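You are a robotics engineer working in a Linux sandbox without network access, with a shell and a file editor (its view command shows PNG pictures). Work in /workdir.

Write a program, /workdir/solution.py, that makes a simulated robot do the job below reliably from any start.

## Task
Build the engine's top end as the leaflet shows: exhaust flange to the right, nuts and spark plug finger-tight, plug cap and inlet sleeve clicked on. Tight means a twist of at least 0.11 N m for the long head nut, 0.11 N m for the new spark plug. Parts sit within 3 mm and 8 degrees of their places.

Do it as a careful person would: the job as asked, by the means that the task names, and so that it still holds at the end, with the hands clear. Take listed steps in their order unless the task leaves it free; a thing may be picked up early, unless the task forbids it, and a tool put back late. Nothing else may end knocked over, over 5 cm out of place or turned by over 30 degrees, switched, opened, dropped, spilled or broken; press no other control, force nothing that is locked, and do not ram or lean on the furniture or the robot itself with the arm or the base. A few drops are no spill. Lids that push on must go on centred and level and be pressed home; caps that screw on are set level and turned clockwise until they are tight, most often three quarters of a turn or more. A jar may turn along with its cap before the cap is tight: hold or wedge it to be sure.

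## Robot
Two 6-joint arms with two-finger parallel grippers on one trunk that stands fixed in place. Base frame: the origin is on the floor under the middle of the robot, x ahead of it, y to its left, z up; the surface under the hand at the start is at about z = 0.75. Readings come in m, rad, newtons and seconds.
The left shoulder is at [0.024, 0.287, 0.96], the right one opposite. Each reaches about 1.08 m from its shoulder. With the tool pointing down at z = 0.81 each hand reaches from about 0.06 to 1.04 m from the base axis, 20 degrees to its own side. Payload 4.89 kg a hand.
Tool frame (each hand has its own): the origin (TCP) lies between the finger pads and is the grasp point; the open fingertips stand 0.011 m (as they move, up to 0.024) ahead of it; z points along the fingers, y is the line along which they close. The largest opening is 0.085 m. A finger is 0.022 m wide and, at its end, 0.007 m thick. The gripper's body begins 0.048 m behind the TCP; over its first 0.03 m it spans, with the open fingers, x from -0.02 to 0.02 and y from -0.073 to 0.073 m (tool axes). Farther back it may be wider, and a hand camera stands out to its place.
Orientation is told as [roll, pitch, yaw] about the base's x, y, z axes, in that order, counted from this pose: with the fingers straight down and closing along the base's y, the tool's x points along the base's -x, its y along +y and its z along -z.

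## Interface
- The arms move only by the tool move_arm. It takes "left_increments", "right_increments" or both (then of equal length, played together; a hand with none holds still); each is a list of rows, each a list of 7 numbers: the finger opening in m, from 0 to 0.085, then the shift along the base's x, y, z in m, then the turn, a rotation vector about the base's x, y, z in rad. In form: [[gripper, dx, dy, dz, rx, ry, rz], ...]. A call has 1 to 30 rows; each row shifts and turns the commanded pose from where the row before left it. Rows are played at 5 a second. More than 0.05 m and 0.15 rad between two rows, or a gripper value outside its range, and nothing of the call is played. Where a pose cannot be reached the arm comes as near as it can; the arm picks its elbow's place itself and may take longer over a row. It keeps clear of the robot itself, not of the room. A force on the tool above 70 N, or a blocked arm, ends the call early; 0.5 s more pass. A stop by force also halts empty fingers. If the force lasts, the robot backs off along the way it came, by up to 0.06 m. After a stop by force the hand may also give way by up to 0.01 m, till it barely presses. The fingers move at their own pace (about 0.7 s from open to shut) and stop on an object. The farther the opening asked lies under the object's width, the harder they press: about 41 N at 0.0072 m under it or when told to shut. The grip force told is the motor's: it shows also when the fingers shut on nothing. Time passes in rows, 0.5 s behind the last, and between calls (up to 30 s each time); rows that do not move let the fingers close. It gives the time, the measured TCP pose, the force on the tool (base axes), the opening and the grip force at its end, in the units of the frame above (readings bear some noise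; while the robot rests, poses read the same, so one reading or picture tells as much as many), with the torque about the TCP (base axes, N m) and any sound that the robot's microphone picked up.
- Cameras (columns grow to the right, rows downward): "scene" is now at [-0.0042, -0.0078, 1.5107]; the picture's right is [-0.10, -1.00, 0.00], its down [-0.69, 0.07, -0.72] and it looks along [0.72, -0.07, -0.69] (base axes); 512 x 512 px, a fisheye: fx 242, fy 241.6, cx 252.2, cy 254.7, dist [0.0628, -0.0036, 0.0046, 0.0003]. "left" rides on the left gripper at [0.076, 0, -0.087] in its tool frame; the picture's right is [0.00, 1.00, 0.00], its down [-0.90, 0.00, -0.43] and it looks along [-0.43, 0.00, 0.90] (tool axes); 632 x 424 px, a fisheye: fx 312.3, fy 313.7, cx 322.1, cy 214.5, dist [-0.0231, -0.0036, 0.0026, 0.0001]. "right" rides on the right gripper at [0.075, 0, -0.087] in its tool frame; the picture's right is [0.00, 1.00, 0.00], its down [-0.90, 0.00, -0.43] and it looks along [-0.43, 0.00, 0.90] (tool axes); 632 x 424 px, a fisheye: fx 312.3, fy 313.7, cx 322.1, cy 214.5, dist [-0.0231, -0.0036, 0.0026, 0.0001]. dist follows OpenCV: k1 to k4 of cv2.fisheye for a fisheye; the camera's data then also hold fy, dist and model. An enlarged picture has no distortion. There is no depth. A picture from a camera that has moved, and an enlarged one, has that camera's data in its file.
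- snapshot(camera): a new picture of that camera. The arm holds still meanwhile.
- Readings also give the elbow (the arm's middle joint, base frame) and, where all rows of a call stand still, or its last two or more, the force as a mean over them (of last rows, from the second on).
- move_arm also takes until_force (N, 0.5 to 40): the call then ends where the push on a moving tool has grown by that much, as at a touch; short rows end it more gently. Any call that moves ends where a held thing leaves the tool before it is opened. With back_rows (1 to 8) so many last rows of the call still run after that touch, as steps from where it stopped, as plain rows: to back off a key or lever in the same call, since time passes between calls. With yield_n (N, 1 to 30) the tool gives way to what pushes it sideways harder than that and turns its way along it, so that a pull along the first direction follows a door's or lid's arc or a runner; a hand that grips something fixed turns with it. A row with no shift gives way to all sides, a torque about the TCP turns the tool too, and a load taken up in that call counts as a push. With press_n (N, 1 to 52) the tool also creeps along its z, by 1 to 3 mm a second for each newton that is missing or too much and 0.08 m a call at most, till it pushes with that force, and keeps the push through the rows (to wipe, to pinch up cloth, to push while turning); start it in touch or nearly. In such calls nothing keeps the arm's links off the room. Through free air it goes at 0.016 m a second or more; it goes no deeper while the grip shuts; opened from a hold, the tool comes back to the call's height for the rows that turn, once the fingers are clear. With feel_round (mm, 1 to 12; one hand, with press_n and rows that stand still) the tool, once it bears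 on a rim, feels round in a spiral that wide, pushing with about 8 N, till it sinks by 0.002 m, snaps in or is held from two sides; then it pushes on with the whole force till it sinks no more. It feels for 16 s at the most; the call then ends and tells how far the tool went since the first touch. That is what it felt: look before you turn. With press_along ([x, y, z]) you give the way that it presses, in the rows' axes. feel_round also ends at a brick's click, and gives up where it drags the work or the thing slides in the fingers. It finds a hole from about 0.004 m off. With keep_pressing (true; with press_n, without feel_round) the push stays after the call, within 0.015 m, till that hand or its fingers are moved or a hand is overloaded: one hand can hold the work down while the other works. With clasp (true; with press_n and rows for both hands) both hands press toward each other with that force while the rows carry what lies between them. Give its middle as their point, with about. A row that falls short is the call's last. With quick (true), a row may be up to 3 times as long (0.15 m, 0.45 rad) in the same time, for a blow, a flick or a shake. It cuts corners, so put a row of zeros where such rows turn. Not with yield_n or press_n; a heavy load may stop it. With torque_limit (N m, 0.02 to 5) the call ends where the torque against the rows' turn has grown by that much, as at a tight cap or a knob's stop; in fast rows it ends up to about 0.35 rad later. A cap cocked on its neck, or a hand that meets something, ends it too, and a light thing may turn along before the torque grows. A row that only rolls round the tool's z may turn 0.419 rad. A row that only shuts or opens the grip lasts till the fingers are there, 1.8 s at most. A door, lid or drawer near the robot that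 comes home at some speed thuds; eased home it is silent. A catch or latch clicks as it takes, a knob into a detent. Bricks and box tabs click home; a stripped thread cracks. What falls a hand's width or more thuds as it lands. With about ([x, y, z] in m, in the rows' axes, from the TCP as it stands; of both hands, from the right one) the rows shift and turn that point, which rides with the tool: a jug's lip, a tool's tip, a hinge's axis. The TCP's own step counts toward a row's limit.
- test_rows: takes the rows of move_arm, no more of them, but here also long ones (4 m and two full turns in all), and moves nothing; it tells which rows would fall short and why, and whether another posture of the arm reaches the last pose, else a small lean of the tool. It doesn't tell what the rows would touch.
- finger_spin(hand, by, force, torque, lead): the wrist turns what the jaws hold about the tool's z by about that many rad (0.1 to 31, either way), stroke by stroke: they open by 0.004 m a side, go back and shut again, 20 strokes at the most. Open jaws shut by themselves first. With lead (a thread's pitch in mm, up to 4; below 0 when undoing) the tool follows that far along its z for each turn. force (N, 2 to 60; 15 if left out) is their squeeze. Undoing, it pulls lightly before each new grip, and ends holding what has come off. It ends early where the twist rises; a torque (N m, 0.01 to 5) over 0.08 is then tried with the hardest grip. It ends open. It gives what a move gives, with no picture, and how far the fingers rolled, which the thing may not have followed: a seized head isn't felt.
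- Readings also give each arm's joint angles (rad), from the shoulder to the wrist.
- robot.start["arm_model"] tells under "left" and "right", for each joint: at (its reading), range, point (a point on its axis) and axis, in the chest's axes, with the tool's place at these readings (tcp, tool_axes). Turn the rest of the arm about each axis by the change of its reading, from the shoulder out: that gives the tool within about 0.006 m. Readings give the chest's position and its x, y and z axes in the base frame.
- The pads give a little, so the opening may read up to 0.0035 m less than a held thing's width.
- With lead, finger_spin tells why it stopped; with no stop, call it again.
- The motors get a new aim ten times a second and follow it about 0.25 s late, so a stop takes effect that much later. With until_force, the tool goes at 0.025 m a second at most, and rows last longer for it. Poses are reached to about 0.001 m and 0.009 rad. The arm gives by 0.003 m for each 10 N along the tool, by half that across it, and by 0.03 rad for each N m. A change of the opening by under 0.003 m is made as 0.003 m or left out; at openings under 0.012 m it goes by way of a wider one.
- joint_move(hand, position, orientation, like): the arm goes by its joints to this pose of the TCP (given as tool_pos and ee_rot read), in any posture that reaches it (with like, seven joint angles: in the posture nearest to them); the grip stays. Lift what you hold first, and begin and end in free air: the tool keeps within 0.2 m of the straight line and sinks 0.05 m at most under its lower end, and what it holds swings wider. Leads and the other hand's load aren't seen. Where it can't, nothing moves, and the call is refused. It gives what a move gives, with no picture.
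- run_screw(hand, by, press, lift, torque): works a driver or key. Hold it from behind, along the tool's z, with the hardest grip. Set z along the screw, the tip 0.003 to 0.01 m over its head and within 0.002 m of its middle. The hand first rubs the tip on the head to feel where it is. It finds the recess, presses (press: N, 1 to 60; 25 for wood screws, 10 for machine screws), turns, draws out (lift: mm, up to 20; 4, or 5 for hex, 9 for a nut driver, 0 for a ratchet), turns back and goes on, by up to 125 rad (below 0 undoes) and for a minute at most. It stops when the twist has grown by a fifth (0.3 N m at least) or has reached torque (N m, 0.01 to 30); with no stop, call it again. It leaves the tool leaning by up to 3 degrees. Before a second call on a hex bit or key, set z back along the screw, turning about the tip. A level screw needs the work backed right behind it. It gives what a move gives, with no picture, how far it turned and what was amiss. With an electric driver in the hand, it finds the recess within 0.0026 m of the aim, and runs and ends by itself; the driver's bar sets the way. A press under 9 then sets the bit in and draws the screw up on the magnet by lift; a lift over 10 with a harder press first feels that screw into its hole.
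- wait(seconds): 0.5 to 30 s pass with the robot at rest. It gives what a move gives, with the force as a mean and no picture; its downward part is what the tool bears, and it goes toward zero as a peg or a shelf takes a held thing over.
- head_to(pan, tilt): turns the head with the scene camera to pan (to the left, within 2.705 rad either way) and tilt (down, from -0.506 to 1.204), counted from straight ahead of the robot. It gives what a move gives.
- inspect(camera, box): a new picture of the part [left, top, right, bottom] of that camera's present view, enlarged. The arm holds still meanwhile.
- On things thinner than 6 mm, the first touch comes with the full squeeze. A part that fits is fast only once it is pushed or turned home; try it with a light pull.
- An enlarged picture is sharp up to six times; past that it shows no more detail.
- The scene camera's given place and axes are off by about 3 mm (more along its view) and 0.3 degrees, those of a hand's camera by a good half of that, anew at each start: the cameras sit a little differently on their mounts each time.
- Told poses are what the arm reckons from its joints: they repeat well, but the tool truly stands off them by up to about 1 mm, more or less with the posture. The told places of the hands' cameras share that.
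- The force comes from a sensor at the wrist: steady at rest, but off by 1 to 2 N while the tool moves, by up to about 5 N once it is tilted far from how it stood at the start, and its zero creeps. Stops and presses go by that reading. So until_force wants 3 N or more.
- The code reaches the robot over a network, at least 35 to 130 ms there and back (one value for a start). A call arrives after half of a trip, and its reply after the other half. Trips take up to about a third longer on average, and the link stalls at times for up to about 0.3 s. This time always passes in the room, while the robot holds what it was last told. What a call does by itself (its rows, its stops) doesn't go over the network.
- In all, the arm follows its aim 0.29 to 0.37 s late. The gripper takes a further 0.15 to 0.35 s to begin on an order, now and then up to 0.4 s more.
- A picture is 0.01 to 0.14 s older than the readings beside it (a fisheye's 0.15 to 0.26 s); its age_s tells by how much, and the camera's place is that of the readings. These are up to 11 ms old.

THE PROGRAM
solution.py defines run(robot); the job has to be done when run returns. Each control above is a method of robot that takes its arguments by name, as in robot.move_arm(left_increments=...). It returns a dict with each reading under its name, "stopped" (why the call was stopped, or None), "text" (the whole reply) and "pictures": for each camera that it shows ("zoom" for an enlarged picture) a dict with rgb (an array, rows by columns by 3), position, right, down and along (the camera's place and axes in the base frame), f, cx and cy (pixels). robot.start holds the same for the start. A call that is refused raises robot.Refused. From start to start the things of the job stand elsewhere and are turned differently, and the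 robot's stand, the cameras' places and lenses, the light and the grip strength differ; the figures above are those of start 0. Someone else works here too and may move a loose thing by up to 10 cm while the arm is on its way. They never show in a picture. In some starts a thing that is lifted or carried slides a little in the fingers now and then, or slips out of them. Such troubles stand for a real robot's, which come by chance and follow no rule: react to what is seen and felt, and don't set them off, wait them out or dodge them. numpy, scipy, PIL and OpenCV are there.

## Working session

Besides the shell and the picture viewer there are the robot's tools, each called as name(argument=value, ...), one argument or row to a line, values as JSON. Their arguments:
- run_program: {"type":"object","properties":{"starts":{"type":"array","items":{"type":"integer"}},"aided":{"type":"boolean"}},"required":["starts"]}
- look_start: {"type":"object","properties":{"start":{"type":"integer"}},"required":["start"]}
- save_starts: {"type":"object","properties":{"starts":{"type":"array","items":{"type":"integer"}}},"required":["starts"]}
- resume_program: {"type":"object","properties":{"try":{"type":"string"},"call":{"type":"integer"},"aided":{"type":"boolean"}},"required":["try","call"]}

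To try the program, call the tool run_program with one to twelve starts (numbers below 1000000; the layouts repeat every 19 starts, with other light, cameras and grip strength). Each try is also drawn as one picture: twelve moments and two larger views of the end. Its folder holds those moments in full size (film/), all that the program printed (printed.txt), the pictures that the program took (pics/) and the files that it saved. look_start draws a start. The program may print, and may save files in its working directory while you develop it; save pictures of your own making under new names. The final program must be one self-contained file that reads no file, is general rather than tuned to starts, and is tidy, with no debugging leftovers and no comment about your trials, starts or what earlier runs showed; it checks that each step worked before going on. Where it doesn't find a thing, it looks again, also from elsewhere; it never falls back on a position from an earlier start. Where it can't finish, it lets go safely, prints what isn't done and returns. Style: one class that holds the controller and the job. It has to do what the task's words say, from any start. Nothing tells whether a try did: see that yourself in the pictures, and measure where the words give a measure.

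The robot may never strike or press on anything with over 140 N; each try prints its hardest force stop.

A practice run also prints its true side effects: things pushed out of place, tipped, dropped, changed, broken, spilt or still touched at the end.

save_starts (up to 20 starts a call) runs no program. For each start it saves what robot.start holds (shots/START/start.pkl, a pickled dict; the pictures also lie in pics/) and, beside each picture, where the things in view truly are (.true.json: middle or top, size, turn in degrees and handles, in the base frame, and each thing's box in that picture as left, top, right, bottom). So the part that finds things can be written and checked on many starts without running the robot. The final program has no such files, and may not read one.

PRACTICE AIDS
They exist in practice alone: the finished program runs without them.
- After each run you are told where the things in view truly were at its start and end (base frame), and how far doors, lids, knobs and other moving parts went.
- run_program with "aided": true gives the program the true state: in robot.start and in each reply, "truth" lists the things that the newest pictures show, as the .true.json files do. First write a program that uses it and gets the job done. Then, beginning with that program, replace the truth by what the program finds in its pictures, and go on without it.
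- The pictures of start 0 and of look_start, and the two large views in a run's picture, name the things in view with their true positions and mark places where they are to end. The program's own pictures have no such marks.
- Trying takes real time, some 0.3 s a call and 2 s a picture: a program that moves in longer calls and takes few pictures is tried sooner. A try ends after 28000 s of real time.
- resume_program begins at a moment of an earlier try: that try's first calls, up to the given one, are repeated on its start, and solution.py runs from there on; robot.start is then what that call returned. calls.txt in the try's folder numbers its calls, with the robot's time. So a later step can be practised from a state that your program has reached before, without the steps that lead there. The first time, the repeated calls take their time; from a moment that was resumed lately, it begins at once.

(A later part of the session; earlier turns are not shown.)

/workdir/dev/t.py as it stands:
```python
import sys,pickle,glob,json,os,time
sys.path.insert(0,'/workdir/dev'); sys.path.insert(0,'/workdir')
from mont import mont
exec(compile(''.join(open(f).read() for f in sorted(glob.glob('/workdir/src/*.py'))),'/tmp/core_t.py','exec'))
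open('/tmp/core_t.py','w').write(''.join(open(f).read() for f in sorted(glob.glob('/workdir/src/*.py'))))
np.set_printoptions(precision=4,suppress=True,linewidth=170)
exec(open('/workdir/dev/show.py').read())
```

```bash
cd /workdir && head -75 runs/046_start61/printed.txt | cut -c1-260
```

```text
cal left 0.87 [ 0.7744 -0.1205  0.7504]
cal right 0.85 [ 0.7738 -0.1211  0.7505]
    stock 001 at [ -81. -460.] + sleeve[51, -370]1.6 plugL[-63, -317]1.3 dowel[-2, -329]1.4 -
    stock 002 at [  99. -460.] + -
    stock 003 at [ 100. -260.] + capL[111, -274]2.0 nutL[16, -242]1.5 nutL[68, -194]1.5 washer[-32, -147]1.6 dowel[67, -151]1.4 washer[15, -147]1.1 -
    stock 004 at [ -80. -260.] + nut[0, -242]1.6 nutL[-116, -254]1.5 washer[-81, -147]1.8 nut[-52, -213]1.5 nut[52, -202]1.2 washer[-124, -147]1.1 -
    stock 005 at [-80. -60.] + nut[51, -190]1.1 nut[-59, -202]1.1 -
    stock 006 at [100. -60.] + - nut[51, -190]1.1
    stock 007 at [100. 170.] + head[66, 196]2.1 -
    stock 008 at [100. 330.] + gasket[32, 336]2.6 -
    stock 009 at [-80. 330.] + gasket[-90, 336]1.4 -
    stock 010 at [-80. 170.] + barrel[-78, 190]1.5 -
STATE n0 call 39 clock 112.6
===== 0 hollow dowel
    stock 011 at [  -4. -328.] + - nut[0, -242]1.6
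    fit 012_dowel_measure q 0.86 d [-0.2  0.1 -0. ] t [0. 0. 0.]
  pick hollow dowel right at [  -2.1 -328.6    8. ] lean 26 w 12/20 cost 0.8 -> seat
    fit 013_dowel_measure q 0.94 d [ 0.1 -0.1 -0.1] t [0. 0. 0.]
 134.3 #47 r until_force=6: tcp [   7.4 -334.2   29. ] F [-0.8 -0.7  0.2] gap 20.9/0.0 
 137.3 #49 r jaws -0.5: tcp [   7.5 -334.3   29.2] F [-0.6 -0.5  0.3] gap 11.5/44.2 
    fit 014_dowel_check_grip q 0.89 d [-0.  -0.1  0. ] t [-0.   0.1 -0. ]
 142.7 #52 r : tcp [ -68.6 -199.2  125.3] part [ -78.2 -193.7   96. ] F [-0.5 -1.3  0.1] gap 0.0/35.5 stopped in row 10 (right hand): the held thing left the tool
Trying again: the right arm stopped in row 10 (right hand): the held thing left the tool; the commanded pose is now the measured one.
 145.8 #54 r jaws 14.5: tcp [ -68.6 -199.3  125.2] part [ -78.2 -193.8   95.9] F [-0.1 -1.   0. ] gap 14.8/0.0 
    stock 015 at [ -78. -194.] + nut[1, -239]1.5 dowelL[-107, -175]1.3 - nut[56, -206]1.6 nut[-59, -202]1.1 washer[-122, -148]1.1
    stock 016 at [  66. -150.] + - nut[1, -239]1.5
    fit 017_dowel_measure q 0.87 d [ 0.2 -0.2 -0. ] t [ 0.  0. -0.]
  pick hollow dowel right at [  66.5 -151.5    8. ] lean 32 w 12/20 cost 1.0 -> seat
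    fit 018_dowel_measure q 0.97 d [-0.2  0.4 -0.1] t [-0. -0. -0.]
 167.8 #64 r until_force=6: tcp [  69.5 -163.4   29.4] F [ 0.7 -1.1  0.5] gap 20.3/0.1 
 170.6 #66 r jaws -0.5: tcp [  69.7 -163.5   28.3] F [ 1.1 -0.9  0.6] gap 11.5/43.8 
    fit 019_dowel_check_grip q 0.94 d [ 0.3 -0.2  0.3] t [-0.  -0.2 -0. ]
    fit 020_engine_engine_in q 0.71 d [-0.3  0.4 -0. ] t [-0.  0. -0.]
    fit 021_dowel_check_grip q 0.80 d [0.  0.1 0. ] t [ 0. -0.  0.]
 192.1 #76 r settled [-0.4 -0.5  0.8]: tcp [-36.7  45.2 184.7] part [-33.1  32.4 156.3] F [ 0.   0.4 -0.8] gap 11.5/43.9 
 193.4 #77 r until_force=5: tcp [-36.9  45.5 181.7] part [-33.3  32.7 153.3] F [-0.7  1.2  0.5] gap 11.5/44.0 stopped in row 4 (right hand): FORCE
 202.3 #78 r press_n=8 feel_round=3: tcp [-35.6  46.1 101.4] part [-31.9  33.5  72.9] F [-0.4  0.2 -0.8] gap 11.5/43.9 the right tool went since the first touch: [0.0007, 0.0006, -0.0802]
 204.6 #79 r until_force=5: tcp [-35.4  46.3  86.6] part [-31.7  33.7  58.1] F [ 0.5 -0.2 -0.4] gap 11.5/43.3 stopped in row 8 (right hand): FORCE
 207.3 #80 r press_n=8 feel_round=3: tcp [-35.6  46.4  76.3] part [-31.9  33.6  47.9] F [ 0.7  0.3 -0.1] gap 11.5/43.5 the right tool went since the first touch: [-0.0002, 0.0002, -0.0103] | stopped in row 3 (right hand): it sank and bears again, or is held fr
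    fit 022_dowel_check_grip q 0.49 d [-0.2  0.  -0.1] t [0.  0.1 0. ]
    fit 023_dowel_check_grip q 0.46 d [-0.2  0.1 -0.2] t [0.  0.1 0. ]
    fit 024_dowel_check_grip q 0.47 d [-0.1  0.1 -0.3] t [ 0. -0.  0.]
 209.1 #82 r jaws 16.5: tcp [-35.6  46.4  76.3] part [-32.   33.8  47.9] F [ 0.3  0.1 -1.1] gap 16.4/0.0 
    fit 025_engine_engine_in q 0.74 d [ 0.6 -0.4 -0.1] t [-0.  0. -0.]
    fit 026_dowel_fit_in_seat q 0.56 d [-0.4 -0.1 -0.1] t [ 0.1 -0.2 -0. ]
    fit 027_dowel_fit_in_seat q 0.61 d [-0.6  0.1 -3.2] t [-0.1 -0.4 -0. ]
    fit 028_dowel_fit_in_seat q 0.39 d [-0.   0.2 -0.8] t [-0.1 -0.  -0. ]
    fit 038_dowel_fit_in_seat q 0.48 d [ 0.  -0.4  2.7] t [ 0.3  0.  -0. ]
    fit 039_dowel_fit_in_seat q 0.48 d [-0.4 -0.  -2.6] t [-0.  -0.2 -0. ]
    fit 040_dowel_fit_in_seat q 0.32 d [ 0.2 -0.1  1.7] t [0.  0.1 0. ]
  SEAT hollow dowel (array([-0.3, -0.1, -0.1]), np.float64(0.2))
STATE n1 call 86 clock 220.3
===== 1 hollow dowel
    stock 045 at [-107. -175.] + washer[-125, -147]1.4 dowel[-53, -212]1.3 - nut[-51, -212]2.3
    fit 046_dowel_measure q 0.34 d [-0.   1.  -0.1] t [-0.4  0.   0. ]
  pick hollow dowel right at [-108.6 -172.2    5.7] lean 30 w 12/20 cost 1.8 -> (array([-110.2, -199.9,    0. ]), '')
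    fit 047_dowel_measure q 0.35 d [-0.2 -1.4  1.1] t [ 0.9 -0.  -0. ]
 240.9 #94 r until_force=6: tcp [ -95.6 -181.2   28.2] F [-0.5 -0.9  0.5] gap 20.3/0.0 
 243.9 #96 r jaws -0.5: tcp [ -94.  -182.3   31.4] F [ 1.6 -2.7  7.5] gap 0.0/33.6 
Trying again: the fingers did not close on the hollow dowel.
 247.1 #98 r jaws 14.5: tcp [ -94.  -182.5   31.7] F [-0.1 -1.1 -0.5] gap 14.8/0.0 
    stock 048 at [ -53. -212.] + nut[-52, -213]1.5 - dowel[-53, -212]1.3 washer[-83, -147]1.1
    fit 049_dowel_measure q 0.48 d [ 2.6 -0.3  0.1] t [-0.  0.  0.]
    stock 050 at [-108. -171.] + dowel[-52, -212]1.3 washer[-83, -147]1.0 - nut[-52, -213]1.5
    fit 051_dowel_measure q 0.44 d [-0.  -1.2 -0.9] t [0.7 0.  0. ]
  pick hollow dowel right at [-110.  -170.3    5.7] lean 25 w 12/20 cost 1.9 -> (array([-110.2, -199.9,    0. ]), '')
    fit 052_dowel_measure q 0.48 d [ 0.   0.8 -0.1] t [-0.4  0.  -0. ]
 276.8 #110 r until_force=6: tcp [-103.3 -181.6   28. ] F [ 0.1 -0.7  0.3] gap 20.3/0.0 
 279.6 #112 r jaws -0.5: tcp [-103.2 -182.    28.5] F [ 0.5 -1.1  2.2] gap 10.8/44.4 
 280.9 #113 r : tcp [-104.  -181.8   56.1] part [-115.6 -163.6   33.3] F [ 0.1 -1.2 -0.7] gap 0.0/35.7 stopped in row 5 (right hand): the held thing left the tool
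Trying again: the right arm stopped in row 5 (right hand): the held thing left the tool; the commanded pose is now the measured one.
 283.8 #115 r jaws 14.5: tcp [-103.8 -181.8   56. ] part [-115.4 -163.6   33.2] F [-0.1 -1.2 -0.7] gap 14.8/0.1 
    stock 053 at [ -52. -212.] + nut[-52, -212]1.3 - washer[-124, -147]1.5 dowel[-52, -212]1.3 washer[-83, -147]1.0
    fit 054_dowel_measure q 0.61 d [ 1.5 -0.1  0.1] t [-0.  0. -0.]
    stock 055 at [ -52. -212.] + washer[-81, -147]1.3 -
```

```bash
cd /workdir && cat dev/ov.py | head -20; cd dev && python3 ov.py 046_start61 3 400 15 45 46 47 51 52
```

```text
# ov.py RUNDIR cols size n1 n2 ... : overlays of fits / plain views
from t import *
by={k.name:k for k in KINDS+[ENGINE]}
d='/workdir/runs/'+sys.argv[1]; ims=[]
for n in sys.argv[4:]:
    f=glob.glob(f'{d}/{int(n):03d}_*.fit')
    if f:
        F=pickle.load(open(f[0],'rb')); v=loadview(d+'/'+F['view']); K=by[F['kind']]; im=draw(v,placed(F['end'],seen_edges(K,F['end'],v,F['screens']))); t=os.path.basename(f[0])[:-4]+f" {F['q']:.2f}"
    else:
        f=glob.glob(f'{d}/{int(n):03d}_*.png'); im=cv2.imread(f[0]); t=os.path.basename(f[0])[:-4]
    cv2.putText(im,t,(4,22),0,.75,(0,255,255),2); ims.append(im)
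mont(ims,int(sys.argv[2]),int(sys.argv[3]))
```

View /tmp/m.png

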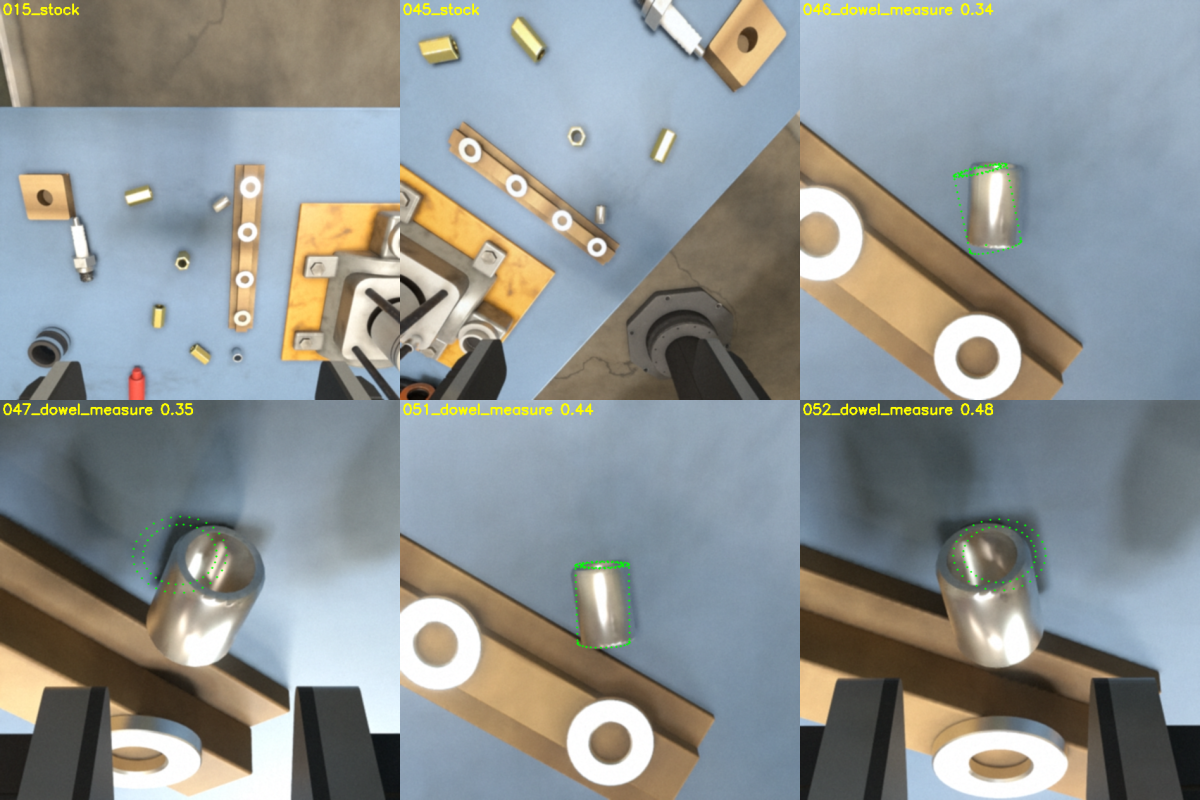

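```bash
cd /workdir && sed -n '343,366p;428,462p' runs/046_start67/printed.txt | cut -c1-230; echo; sed -n '266,284p' runs/046_start53/printed.txt | cut -c1-230; echo; sed -n '440,460p' runs/046_start64/printed.txt | cut -c1-230
```

```text
    fit 216_nut_fit_in_seat q 0.36 d [ 0.8 -0.2  4.9] t [  0.5   0.2 -11.9]
  SEAT long head nut (array([0.6, 0.3, 0.1]), np.float64(0.6))
STATE n13 call 456 clock 1384.9
===== 13 long head nut
    stock 217 at [ -98. -108.] + -
    fit 218_nut_measure q 0.77 d [-0.  -0.4  1.1] t [ 5.7  0.  -0. ]
  pick long head nut right at [ -97.2 -106.5    6.5] lean 30 w 15/24 cost 3.0 -> (array([ -49.6, -220.1,    0. ]), '')
    fit 219_nut_measure q 0.73 d [-0.1  0.1 -0. ] t [ 0.7  0.  -0. ]
1396.8 #463 r until_force=6: tcp [-109.  -103.4   30.6] F [-0.5 -1.5 -1.4] gap 24.5/0.0 
1400.6 #465 r jaws 3.0: tcp [-108.4 -102.9   36.8] F [ 0.7 -1.5  9.6] gap 7.6/36.7 
1402.0 #466 r : tcp [-109.2 -102.8   57.5] part [ -86.5 -109.2   26.9] F [-0.4 -1.4 -1.2] gap 2.2/0.0 stopped in row 4 (right hand): the held thing left the tool
Trying again: the right arm stopped in row 4 (right hand): the held thing left the tool; the commanded pose is now the measured one.
1405.0 #468 r jaws 18.0: tcp [-109.2 -102.8   57.6] part [ -86.5 -109.2   27. ] F [-0.3 -1.5 -1.6] gap 18.0/0.0 
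    stock 220 at [ -86. -109.] + nutL[-96, -106]1.6 -
    stock 221 at [ -96. -106.] + -
    fit 222_nut_measure q 0.77 d [-0.  -0.8  1.3] t [ 5.  0. -0.]
  pick long head nut right at [ -96.8 -106.2    6.5] lean 25 w 15/24 cost 3.4 -> (array([ -49.6, -220.1,    0. ]), '')
    fit 223_nut_measure q 0.73 d [-0.1  0.2  0. ] t [ 0.6  0.  -0. ]
1421.7 #478 r until_force=6: tcp [-106.7 -103.9   30.9] F [-0.1 -1.5 -0.5] gap 24.1/0.1 
1425.5 #480 r jaws 3.0: tcp [-106.  -104.    36.7] F [ 0.2 -2.7 10.7] gap 7.6/37.6 
1426.9 #481 r : tcp [-106.7 -104.1   55.3] part [ -86.  -109.1   24.9] F [-1.  -1.6 -1.2] gap 2.2/0.1 stopped in row 4 (right hand): the held thing left the tool
Trying again: the right arm stopped in row 4 (right hand): the held thing left the tool; the commanded pose is now the measured one.
1429.8 #483 r jaws 18.0: tcp [-106.7 -104.    55.4] part [ -86. -109.   25.] F [-0.9 -1.6 -1.5] gap 18.0/0.0 
    stock 224 at [ -86. -109.] + nutL[-96, -107]1.6 -
    fit 250_nut_measure q 0.77 d [-0.  -1.1  0.7] t [ 3.9  0.  -0. ]
  pick long head nut right at [ -95.4 -105.8    6.5] lean 30 w 15/24 cost 6.6 -> (array([ -49.6, -220.1,    0. ]), '')
    fit 251_nut_measure q 0.74 d [-0.1  0.4 -0.1] t [ 0.5  0.  -0. ]
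1597.8 #583 r until_force=6: tcp [-106.8 -102.5   30.4] F [-0.3 -2.3  0.3] gap 24.1/0.0 
1600.9 #585 r jaws 3.0: tcp [-106.5 -102.2   36.9] F [-1.4 -2.5 10.8] gap 7.6/17.2 
1602.3 #586 r : tcp [-107.  -102.4   57.1] part [ -84.3 -108.8   26.4] F [ 0.  -2.3 -1.4] gap 2.5/0.0 stopped in row 4 (right hand): the held thing left the tool
Trying again: the right arm stopped in row 4 (right hand): the held thing left the tool; the commanded pose is now the measured one.
1605.3 #588 r jaws 18.0: tcp [-107.  -102.4   57.1] part [ -84.3 -108.8   26.5] F [ 0.2 -2.2 -1.6] gap 17.6/0.1 
    stock 252 at [ -84. -109.] + nutL[-94, -106]1.7 -
    stock 253 at [ -94. -106.] + -
    fit 254_nut_measure q 0.78 d [-0.1 -1.   0.9] t [ 3.3  0.  -0. ]
  pick long head nut right at [ -95.1 -105.5    6.4] lean 25 w 15/24 cost 7.0 -> (array([ -49.6, -220.1,    0. ]), '')
    fit 255_nut_measure q 0.72 d [-0.1  0.4  0.3] t [0.6 0.  0. ]
1622.5 #598 r until_force=6: tcp [-104.8 -102.1   31.2] F [-0.6 -1.6 -0.9] gap 23.8/0.0 
1625.7 #600 r jaws 3.0: tcp [-104.8 -102.1   32.7] F [-0.4 -1.8  2.3] gap 13.3/35.7 
    fit 256_nut_check_grip q 0.35 d [-0.2 -0.2 -0.2] t [-0.  0. -0.]
    fit 257_nut_check_grip q 0.36 d [ 0.2 -0.1 -0.3] t [-0.   1.9 -0. ]
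    fit 258_nut_check_grip q 0.43 d [ 2.2 -0.1 -4.2] t [0.  2.1 0.8]
    fit 259_nut_check_grip q 0.39 d [-0.1  0.  -0.1] t [-0.   0.1 -0. ]
    fit 260_nut_check_grip q 0.41 d [ 0.1 -0.  -0.2] t [-0.   2.3 -0.1]
    fit 261_nut_check_grip q 0.45 d [ 1.   0.  -1.7] t [0.  3.1 0.5]
1638.6 #606 r until_force=3: tcp [ -42.9 -245.3   20.6] part [ -50.  -220.3   -1.6] F [1.  3.2 1.1] gap 13.3/35.5 stopped in row 10 (right hand): FORCE
1641.8 #608 r jaws 18.3: tcp [ -42.8 -245.1   21.5] part [ -50.  -220.1   -0.7] F [ 1.   3.2 -0.3] gap 18.0/0.1 
    stock 262 at [ -50. -220.] + -
    fit 263_nut_measure q 0.63 d [-0.1  0.5  0. ] t [-0.  -0.   0.1]
  pick long head nut right at [ -49.6 -220.4   12. ] lean 0 w 13/22 cost 0.3 -> seat
    fit 264_nut_measure q 0.84 d [-0.2  0.3 -0.1] t [ 0.  -0.  -1.4]
1656.9 #616 r until_force=6: tcp [ -49.5 -220.6   38.5] F [-0.7 -1.1  0.1] gap 22.0/0.0 
1659.8 #618 r jaws 1.0: tcp [ -49.5 -220.6   38.5] F [-0.9 -1.1  0.3] gap 13.3/41.8 
    fit 265_nut_check_grip q 0.74 d [ 0.  -0.4  0. ] t [ 0.  -0.3 -0. ]
    fit 266_engine_engine_in q 0.93 d [-0.6  0.2  0. ] t [-0. -0. -0.]
    fit 267_nut_check_grip q 0.66 d [-0.2  0.1 -0.2] t [ 0.  -0.1  0. ]
1674.9 #627 r settled [-0.5 -0.3 -0.3]: tcp [ 31.5 -32.2 193.7] part [ 31.5 -32.6 155.2] F [-0.9 -0.9 -0.3] gap 13.0/41.9 
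1677.1 #628 r until_force=5: tcp [ 32.1 -31.7 185.7] part [ 32.2 -32.  147.2] F [-0.2 -0.6  0.5] gap 13.0/41.6 stopped in row 6 (right hand): FORCE
    fit 268_nut_check_grip q 0.66 d [-0.1  0.3 -0. ] t [ 0.  -0.3  0. ]

  SEAT long head nut (array([-0.5, -0.1,  0.1]), np.float64(0.1))
STATE n11 call 361 clock 907.2
===== 11 long head nut
    stock 154 at [ -52. -208.] + - nut[-12, -282]1.1 nut[-8, -271]1.0
    fit 155_nut_measure q 0.65 d [-0.  -0.  -0.6] t [ 3.3 -0.   0. ]
  pick long head nut right at [ -53.1 -207.7    6.5] lean 30 w 15/24 cost 1.1 -> (array([ -70.7, -219.8,    0. ]), '')
    fit 156_nut_measure q 0.71 d [-0.1 -0.   0.1] t [ 0.8  0.  -0. ]
 923.9 #369 r until_force=6: tcp [ -65.4 -210.1   27.2] F [-1.9 -0.2 -3.1] gap 24.0/0.0 
 926.7 #371 r jaws 3.0: tcp [ -65.4 -210.1   27. ] F [-1.9 -0.4 -3.1] gap 14.8/38.0 
    fit 157_nut_check_grip q 0.63 d [0.3 0.3 0.3] t [0. 0. 0.]
TRAVEL FAIL room 26.7 ball ('load', array([ 4.,  0., 22.,  8.])) box 0 at [ 109. -104.  -25.] half [301. 556.  25.] -> unreachable spare 0.125 roll -0.46
Trying again: no clear way for the right hand.
    fit 158_nut_check_grip q 0.74 d [-0.2 -0.   0. ] t [0.  0.6 0. ]
 939.7 #379 r until_force=3: tcp [ -65.5 -210.3   27.2] part [ -41.2 -205.1    6.3] F [-2.  -0.5 -2.1] gap 14.8/37.8 stopped in row 25 (right hand): FORCE
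 942.8 #381 r jaws 19.8: tcp [ -65.4 -210.3   28.1] part [ -41.1 -205.1    7.2] F [-1.8 -0.5 -3.2] gap 20.0/0.1 
 946.1 #383 r jaws 25.0: tcp [ -66.  -210.3   52.6] F [-1.7 -0.5 -3.6] gap 24.8/0.0 
    stock 159 at [ -53. -208.] + -
    fit 160_nut_measure q 0.66 d [-0.  -0.2 -0.8] t [-0.1  0.   0. ]
  pick long head nut right at [ -53.2 -207.7    6.5] lean 25 w 15/24 cost 1.6 -> (array([ -70.7, -219.8,    0. ]), '')

    stock 243 at [  50. -220.] + -
    fit 244_cap_measure q 0.79 d [-0.9 -0.7 -0.2] t [-0. -0.  0.]
  pick red plug cap right at [  50.6 -220.8   22.8] lean 0 w 20/29 cost 0.2 -> seat
    fit 245_cap_measure q 0.80 d [-0.2  0.3 -0.3] t [-0. -0. -0.]
1984.8 #633 r until_force=6: tcp [  50.9 -220.6   37.4] F [0.4 0.7 0.4] gap 28.3/0.0 
1988.4 #635 r jaws 12.0: tcp [  50.9 -220.6   37.5] F [0.7 0.6 0.2] gap 20.0/40.8 
    fit 246_cap_check_grip q 0.53 d [-0.1 -0.7  0.3] t [-0.1 -0.7 -0. ]
    fit 247_cap_check_grip q 0.74 d [-1.  -0.5  1.2] t [-0.5 -0.7 -0. ]
    fit 248_plug_engine_in q 0.46 d [ 1.3 -0.7  0. ] t [ 0.  -0.  -0.3]
    fit 249_cap_check_grip q 0.28 d [-0.1 -0.3 -0.1] t [-0.   0.3 -0. ]
    fit 250_cap_check_grip q 0.32 d [ 2.5 -2.   0.5] t [-0.1  0.   0. ]
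    fit 251_cap_check_grip q 0.30 d [ 5.5 -2.1  1.6] t [-0.2  9.5  0.1]
Trying again: the red plug cap cannot be made out in the fingers.
    fit 252_cap_check_grip q 0.28 d [-0.1 -0.2 -0.1] t [-0.   0.3 -0. ]
    fit 253_cap_check_grip q 0.33 d [ 2.7 -2.1  0.3] t [-0.1  1.1  0. ]
    fit 254_cap_check_grip q 0.41 d [ 5.8 -0.9  2.9] t [-0.4  6.8  0.3]
2010.2 #646 r until_force=3: tcp [  50.6 -220.2   48.3] part [  51.1 -220.9    9.1] F [ 0.6  0.1 -0.2] gap 19.6/41.1 stopped in row 16 (right hand): FORCE
2013.2 #648 r jaws 24.6: tcp [  50.6 -220.3   49.1] part [  51.  -221.1    9.9] F [ 0.4  0.2 -1.1] gap 24.4/0.0 
2016.5 #650 r jaws 29.4: tcp [  50.6 -220.1   81.8] F [ 0.2 -0.1 -0.7] gap 29.7/0.0 
    stock 255 at [  50. -220.] + -
    fit 256_cap_measure q 0.80 d [ 0.  -0.6 -0.1] t [-0. -0.  0.]
```

```bash
cd /workdir/dev && python3 ov.py 046_start70 3 460 104 105 106 107 108 117
```

```text
(no output)
```

View /tmp/m.png

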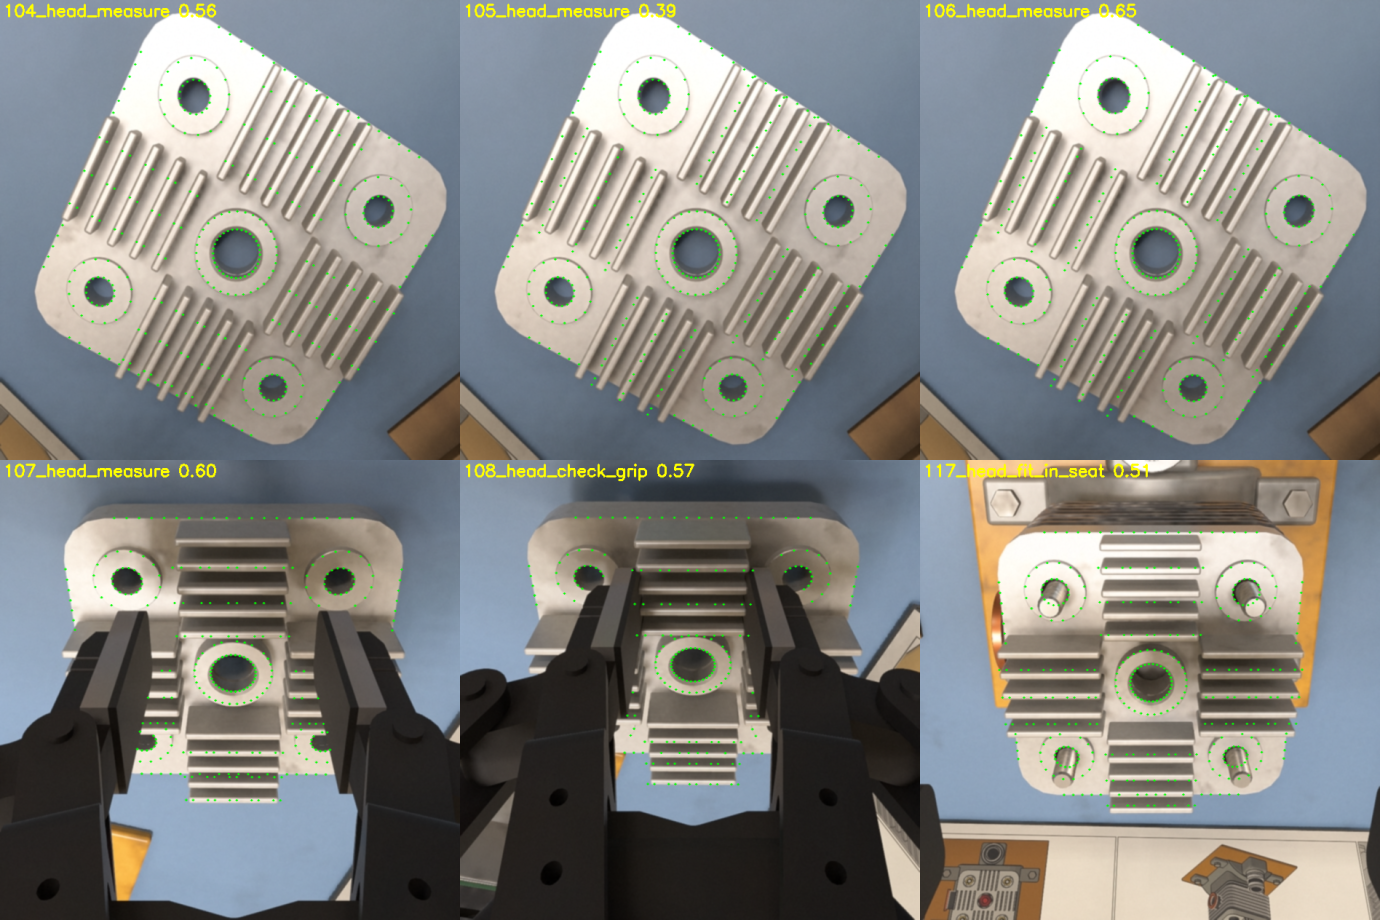

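```bash
cd /workdir && python3 - <<'E'
import glob,re,collections
D=collections.defaultdict(list)
for f in sorted(glob.glob('runs/03[3569]*/printed.txt')+glob.glob('runs/046*/printed.txt')+glob.glob('runs/03[12]*/printed.txt')):
    L=open(f).read().split('\n')
    for i,l in enumerate(L):
        m=re.match(r'  pick (.*?) (left|right) at .* lean (\d+) w (\d+)/',l)
        if not m: continue
        for j in range(i+1,min(i+12,len(L))):
            if L[j].startswith(('  pick','Trying')): break
            g=re.search(r'jaws [-\d.]+:.*F \[(.*?)\] gap ([\d.]+)/([\d.]+)',L[j])
            if g:
                lost='left the tool' in L[j+1] or 'Trying' in L[j+1]
                D[(m[1],int(m[4]),'slant' if int(m[3])>22 else '')].append((float(g[2]),lost,float(g[1].split()[2]))); break
for k,v in sorted(D.items()):
    ok=sorted(g for g,l,_ in v if not l); print(k,len(v),'kept',ok[:4],ok[-2:],'Fz max',max([z for g,l,z in v if not l],default=0),'| lost',sorted((g,z) for g,l,z in v if l))
E
for s in 65 68 69 71; do grep -B7 -A4 "not as it was seen" runs/046_start$s/printed.txt | cut -c1-150; echo; done
```

```text
('copper head gasket', 16, 'slant') 4 kept [16.0, 16.1] [16.0, 16.1] Fz max 4.9 | lost [(11.5, 2.9), (13.7, -1.2)]
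('copper head gasket', 18, '') 39 kept [17.8, 17.9, 17.9, 17.9] [18.5, 18.9] Fz max 2.0 | lost [(18.0, 0.8)]
('cylinder barrel', 26, '') 41 kept [25.5, 25.5, 25.5, 25.5] [26.0, 26.0] Fz max 2.5 | lost [(26.0, 0.6)]
('cylinder head', 31, '') 3 kept [31.9, 32.0, 32.0] [32.0, 32.0] Fz max 1.9 | lost []
('cylinder head', 32, '') 32 kept [32.0, 32.3, 32.3, 32.3] [32.8, 32.8] Fz max 2.7 | lost []
('green foot gasket', 16, 'slant') 3 kept [15.1, 15.2, 15.7] [15.2, 15.7] Fz max 6.9 | lost []
('green foot gasket', 18, '') 40 kept [17.3, 17.5, 17.5, 17.5] [18.0, 18.3] Fz max 6.4 | lost []
('head washer', 19, '') 138 kept [18.6, 18.6, 18.6, 18.6] [18.9, 18.9] Fz max 1.7 | lost []
('hollow dowel', 12, 'slant') 83 kept [11.5, 11.5, 11.5, 11.5] [11.8, 11.8] Fz max 3.0 | lost [(0.0, 7.5), (10.8, 2.2)]
('inlet sleeve', 35, '') 37 kept [28.8, 29.1, 30.4, 30.7] [32.1, 32.3] Fz max 2.2 | lost [(28.4, 1.6), (29.6, 0.5), (31.8, 0.5), (32.1, 1.3)]
('inlet sleeve', 35, 'slant') 2 kept [31.8, 31.8] [31.8, 31.8] Fz max 1.5 | lost []
('long head nut', 13, '') 137 kept [12.7, 12.7, 12.7, 12.7] [13.3, 13.3] Fz max 1.4 | lost []
('long head nut', 15, '') 7 kept [8.0, 14.7, 14.7, 14.8] [14.8, 15.0] Fz max 8.8 | lost [(10.0, 8.2)]
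('long head nut', 15, 'slant') 144 kept [13.3, 14.0, 14.7, 14.7] [15.4, 15.4] Fz max 6.0 | lost [(7.6, 9.6), (7.6, 10.1), (7.6, 10.3), (7.6, 10.5), (7.6, 10.7), (7.6, 10.8), (7.6, 10.8), (7.6, 11.3), (7.6, 11.8), (9.9, 10.7), (15.0, -0.3)]
('new spark plug', 12, '') 35 kept [11.5, 11.5, 11.6, 11.6] [12.2, 12.2] Fz max 2.1 | lost []
('new spark plug', 12, 'slant') 27 kept [11.9, 11.9, 11.9, 11.9] [12.2, 12.2] Fz max 3.8 | lost [(12.0, -2.0)]
('new spark plug', 24, '') 5 kept [24.0, 24.0, 24.0, 24.1] [24.1, 24.4] Fz max 1.1 | lost []
('new spark plug', 24, 'slant') 3 kept [24.0, 24.0, 24.5] [24.0, 24.5] Fz max 0.9 | lost []
('new spark plug', 66, '') 7 kept [65.9, 65.9, 65.9, 66.0] [66.0, 66.0] Fz max 1.5 | lost []
('red plug cap', 20, '') 34 kept [19.4, 19.5, 19.5, 19.5] [20.2, 20.3] Fz max 1.3 | lost []
('red plug cap', 20, 'slant') 32 kept [19.5, 19.6, 19.6, 19.6] [20.2, 20.2] Fz max 2.1 | lost []
('red plug cap', 46, '') 2 kept [45.9, 45.9] [45.9, 45.9] Fz max 3.9 | lost []
===== 11 long head nut
    stock 163 at [ 71. -97.] + - nut[71, -97]0.8
    fit 164_nut_measure q 0.04 d [0.2 0.2 0. ] t [-0.  0. -0.]
    stock 165 at [-118. -240.] + -
    fit 166_nut_measure q 0.71 d [-0. -0. -0.] t [-1.1 -0.  -0. ]
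  pick long head nut right at [-119.1 -239.9    6.5] lean 30 w 15/24 cost 1.2 -> (array([-109.8, -240.1,    0. ]), '')
    fit 167_nut_measure q 0.00 d [0. 0. 0.] t [0. 0. 0.]
Trying again: the long head nut is not as it was seen.
 902.6 #368 r jaws 29.0: tcp [-127.7 -231.6   52.5] F [ 0.6 -0.1 -0.7] gap 28.8/0.0 
    stock 168 at [ -40. -214.] + nutL[-59, -265]1.8 nut[41, -254]1.6 - nutL[53, -264]1.8 nutL[-119, -240]1.9
    fit 169_nut_measure q 0.72 d [-0.1 -0.3  0.7] t [ 0.9 -0.  -0. ]
  pick long head nut right at [ -39.  -213.2    6.4] lean 25 w 15/24 cost 1.4 -> (array([  -9.8, -220. ,    0. ]), '')

    fit 167_nut_check_grip q 0.61 d [0.  0.1 0.1] t [-0.  -0.1  0. ]
 897.4 #361 r until_force=3: tcp [ -43.7 -260.6   21.8] part [ -49.4 -239.9   -1.4] F [ 3.  -3.4 -2.6] gap 15.2/38.2 stopped in row 10 (right hand): F
 900.9 #363 r jaws 20.2: tcp [ -43.7 -260.5   22.8] part [ -49.4 -239.8   -0.4] F [ 3.2 -3.1 -3.3] gap 20.1/0.1 
    stock 168 at [ -50. -240.] + -
    fit 169_nut_measure q 0.47 d [ 0.1  0.3 -0. ] t [-0.   0.   0.1]
  pick long head nut right at [ -49.5 -239.8   12. ] lean 0 w 13/22 cost 0.3 -> seat
    fit 170_nut_measure q 0.01 d [-0.  0. -0.] t [-0. -0.  0.]
Trying again: the long head nut is not as it was seen.
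 915.1 #371 r jaws 26.7: tcp [ -49.1 -239.6   60.2] F [ 0.5 -0.2  0.7] gap 26.7/0.0 
    stock 171 at [ -50. -240.] + nut[-75, -185]1.7 - nut[-50, -240]2.2
    fit 172_nut_measure q 0.00 d [0. 0. 0.] t [-0.  0.  0.]
    stock 173 at [ -75. -185.] + -

    fit 189_nut_check_grip q 0.71 d [-0.2 -0.   0.1] t [ 0.   0.4 -0. ]
1134.5 #413 r until_force=3: tcp [ -30.6 -219.7   25. ] part [ -18.2 -219.6    6.2] F [0.4 0.9 0. ] gap 14.8/34.4 stopped in row 8 (right hand): FORCE
1137.7 #415 r jaws 19.8: tcp [ -30.7 -220.    26. ] part [ -18.3 -219.9    7.2] F [ 0.2  1.  -1.1] gap 19.8/0.0 
    stock 190 at [ -30. -220.] + nut[12, -122]1.5 - nutL[20, -108]1.5
    fit 191_nut_measure q 0.61 d [-0.   0.4 -1. ] t [-0.3  0.  -0. ]
  pick long head nut right at [ -30.2 -219.6    6.5] lean 30 w 15/24 cost 1.1 -> (array([ -50., -220.,    0.]), '')
    fit 192_nut_measure q 0.00 d [0. 0. 0.] t [0. 0. 0.]
Trying again: the long head nut is not as it was seen.
1149.4 #423 r jaws 28.9: tcp [ -43.2 -220.2   52.3] F [0.8 1.6 0.3] gap 29.3/0.0 
    stock 193 at [  12. -122.] + nutL[19, -108]1.9 nutL[20, -223]1.8 - nut[12, -122]1.5 nutL[-30, -220]2.1
    fit 194_nut_measure q 0.28 d [0.7 2.6 0.1] t [-0.  0.  0.]
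    stock 195 at [  19. -108.] + -

  SEAT long head nut (array([ 0.4, -0.2,  0.1]), np.float64(0.4))
STATE n13 call 458 clock 1341.9
===== 13 long head nut
    stock 181 at [  64. -114.] + -
    fit 182_nut_measure q 0.82 d [-0.  -0.3  0.9] t [ 3.5  0.  -0. ]
  pick long head nut right at [  62.5 -116.     6.5] lean 0 w 15/24 cost 2.2 -> (array([ 101.9, -160.1,    6.5]), 'L')
    fit 183_nut_measure q 0.00 d [0. 0. 0.] t [0. 0. 0.]
Trying again: the long head nut is not as it was seen.
1354.7 #465 r jaws 29.5: tcp [  62.1 -115.7   50.1] F [-0.1  0.7 -0.1] gap 29.5/0.0 
    stock 184 at [  62. -116.] + nutL[82, -168]1.9 - nutL[62, -116]2.0
    fit 185_nut_measure q 0.00 d [0. 0. 0.] t [0. 0. 0.]
    stock 186 at [  82. -168.] + -
```

```bash
cd /workdir && sed -n 1,72p src/a_geo.py | grep -n "def " ; sed -n '95,238p' src/a_geo.py
```

```text
3:def unit(v):
8:def wrap(angle, period=2 * np.pi):
12:def heading(angle):
16:def turn(vector):
20:def turn_between(a, b):
25:def angle_between(a, b):
29:def swing(a, b):
34:def frame(position=(0, 0, 0), axes=np.eye(3)):
40:def upright(position, yaw=0.0):
44:def lying(position, yaw):
50:def downward(position, yaw=0.0, lean=0.0):
55:def shifted(pose, by):
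59:def carry(pose, points):
63:def yaw_of(pose):
67:def inverse(pose):


def sample(view, pixels):
    """Colours at an array (rows, columns, 2) of pixel places; NaN outside the picture."""
    pixels = np.clip(pixels, -9, 9999).astype(np.float32)
    return cv2.remap(view.image, pixels[..., 0], pixels[..., 1], cv2.INTER_LINEAR,
                     borderMode=cv2.BORDER_CONSTANT, borderValue=(np.nan,) * 3)


def in_picture(view, points):
    pixels = project(view, points)
    return ((pixels > 2) & (pixels < np.array(view.image.shape[1::-1]) - 3)).all(-1)


def plan_grid(pose, half, step):
    """Points of a square patch in the xy plane of a pose; rows run along x, columns along y."""
    count = int(round(half / step))
    line = np.arange(-count, count + 1) * step
    x, y = np.meshgrid(line, line, indexing="ij")
    return carry(pose, np.stack([x, y, np.zeros_like(x)], -1))


# ---------------------------------------------------------------- edge models
# An edge set has rows of (point, tangent, shade). Shade +1 or -1 asks for the brighter side to
# lie right or left of the tangent as the camera sees it; 0 takes either.

def ring(radius, z=0.0, x=0.0, y=0.0, shade=0, count=32, arc=(0, 2 * np.pi)):
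    """A circle about z; seen from above, shade +1 means brighter outside."""
    a = arc[0] + (np.arange(count) + 0.5) * (arc[1] - arc[0]) / count
    c, s, one = np.cos(a), np.sin(a), np.ones(count)
    return np.column_stack([x + radius * c, y + radius * s, z * one, -s, c, 0 * one, shade * one])


def line(a, b, shade=0, count=12):
    a, b = np.asarray(a, float), np.asarray(b, float)
    points = a + np.outer((np.arange(count) + 0.5) / count, b - a)
    return np.column_stack([points, np.tile([*unit(b - a), shade], (count, 1))])


def outline(corners, z, shade=0, count=12, trim=0.0):
    """The sides of a polygon given counter-clockwise, each cut short by trim at both ends."""
    corners = np.column_stack([corners, np.full(len(corners), z)])
    return np.vstack([line(a + trim * unit(b - a), b - trim * unit(b - a), shade, count)
                      for a, b in zip(corners, np.roll(corners, -1, 0))])


def flanks(eye, radius, low, high, x=0.0, y=0.0, shade=0, count=10):
    """The two outlines of a cylinder along z as seen from eye; shade +1 means brighter outside."""
    bearing = np.arctan2(eye[1] - y, eye[0] - x)
    spread = np.arccos(radius / max(np.hypot(eye[0] - x, eye[1] - y), 1.5 * radius))
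    right, left = ([x + radius * np.cos(a), y + radius * np.sin(a)] for a in (bearing + spread, bearing - spread))
    return np.vstack([line([*right, low], [*right, high], shade, count), line([*left, high], [*left, low], shade, count)])


def placed(pose, edges):
    return np.column_stack([carry(pose, edges[:, :3]), edges[:, 3:6] @ pose[:3, :3].T, edges[:, 6]])


def edge_pixels(view, edges):
    """Where edges fall in a picture, their normals there, and pixels per metre at each."""
    at = project(view, edges[:, :3])
    along = unit(project(view, edges[:, :3] + 1e-4 * edges[:, 3:6]) - at)
    scale = view.focal[0] / np.linalg.norm(edges[:, :3] - view.pose[:3, 3], axis=1)
    return at, np.column_stack([-along[:, 1], along[:, 0]]), scale


def edge_contrast(view, at, normal, shade, offsets):
    """The step in colour across each edge at offsets (pixels) along its normal."""
    along = np.column_stack([normal[:, 1], -normal[:, 0]])
    places = at[:, None] + offsets[..., None] * normal[:, None]
    step = sum(sample(view, places + normal[:, None] + k * along[:, None])
               - sample(view, places - normal[:, None] + k * along[:, None]) for k in (-1.5, 0, 1.5)) / 3
    size = np.nan_to_num(np.linalg.norm(step, axis=-1))
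    return np.where(step.sum(-1) * shade[:, None] < 0, 0, size)


def find_edges(view, edges, reach):
    """For each model edge: the nearest clear picture edge within reach, its normal and a weight."""
    at, normal, scale = edge_pixels(view, edges)
    span = np.maximum(reach * scale, 1.5)
    offsets = np.arange(-int(span.max() + 1.5), int(span.max() + 1.5) + 1, dtype=float)
    size = edge_contrast(view, at, normal, edges[:, 6], offsets)
    before, middle, after = size[:, :-2], size[:, 1:-1], size[:, 2:]
    nearness = np.exp(-0.5 * (offsets[1:-1] / span[:, None] / 0.7) ** 2) * (abs(offsets[1:-1]) <= span[:, None] + 0.5)
    merit = np.sqrt(middle) * nearness * ((middle >= before) & (middle > after))
    rows, best = np.arange(len(at)), merit.argmax(1)
    b, m, a = before[rows, best], middle[rows, best], after[rows, best]
    offset = offsets[1:-1][best] + np.clip(0.5 * (a - b) / np.maximum(2 * m - a - b, 1e-6), -0.5, 0.5)
    weight = np.clip((m - FAINT_EDGE) / (3 * FAINT_EDGE), 0, 1) * (merit[rows, best] > 0)
    return at + offset[:, None] * normal, normal / scale[:, None], weight


def linearise(scene, values, spread, targets):
    """How far each edge lies from its target along the normal, and how that grows with each value."""
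    def misses(trial):
        return np.concatenate([((project(view, edges[:, :3]) - target) * normal).sum(1)
                               for (view, edges), (target, normal, *_) in zip(scene(trial), targets)])

    miss = misses(values)
    return miss, np.column_stack([(misses(values + 1e-3 * nudge) - miss) / 1e-3 for nudge in np.diag(spread)])


def sweep_edges(scene, spread):
    """Try thousands of values within the spread and give those at which most edges show."""
    pairs = scene(0 * spread)
    pixels = [edge_pixels(view, edges) for view, edges in pairs]
    _, slope = linearise(scene, 0 * spread, spread, [(at, normal / scale[:, None]) for at, normal, scale in pixels])
    size = np.sqrt(np.mean((slope ** 2).sum(1)))
    step = max(0.1 * MM, size / 30)
    offsets = np.arange(-120, 121) * step
    shown = np.vstack([edge_contrast(view, at, normal, edges[:, 6], np.outer(scale, offsets))
                       for (view, edges), (at, normal, scale) in zip(pairs, pixels)])
    shown = np.tanh(shown / (5 * FAINT_EDGE)).astype(np.float32)
    dice = np.random.default_rng(0)
    rows = dice.permutation(len(slope))[:400]
    trials = dice.normal(size=(3000, len(spread)))
    for blur, width in ((0.15, 0.3), (0.08, 0.12), (0.04, 0.05), (0.02, 0)):
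        table = cv2.GaussianBlur(shown[rows], (41, 1), max(blur * size / step, 0.5))
        columns = np.clip(np.rint(trials @ slope[rows].T / step).astype(int) + 120, 0, 240)
        scores = table[np.arange(len(rows)), columns].mean(1) - 0.004 * (trials ** 2).sum(1)
        trials = np.repeat(trials[np.argsort(-scores)[:60]], 25, axis=0)
        trials += width * dice.normal(size=trials.shape)
    return trials[0] * spread


def fit_edges(scene, spread, reaches, sweep=True):
    """Find the values that lay a model's edges on the pictures' edges.

    scene(values) lists (view, edges); spread says how far each value may stray from zero.
    Gives the values and the share of the edges that then have a picture edge close by.
    """
    spread = np.maximum(spread, 1e-7)
    values = sweep_edges(scene, spread) if sweep else 0 * spread
    for reach in np.array(reaches) * MM:
        found = [find_edges(view, edges, reach) for view, edges in scene(values)]
        weight = np.concatenate([w for _, _, w in found])
        miss, slope = linearise(scene, values, spread, found)
        step = np.zeros(len(spread))
        for width in (reach, reach / 2, reach / 3, reach / 3):
            trust = weight / (1 + ((miss + slope @ step) / width) ** 2) ** 2 / EDGE_NOISE ** 2
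            step = -np.linalg.solve(slope.T @ (slope * trust[:, None]) + np.eye(len(spread)),
                                    slope.T @ (trust * miss) + values / spread)
        values = values + step * spread
    return values, float(np.mean((abs(miss + slope @ step) < 0.6 * reach) * np.minimum(2 * weight, 1)))
```

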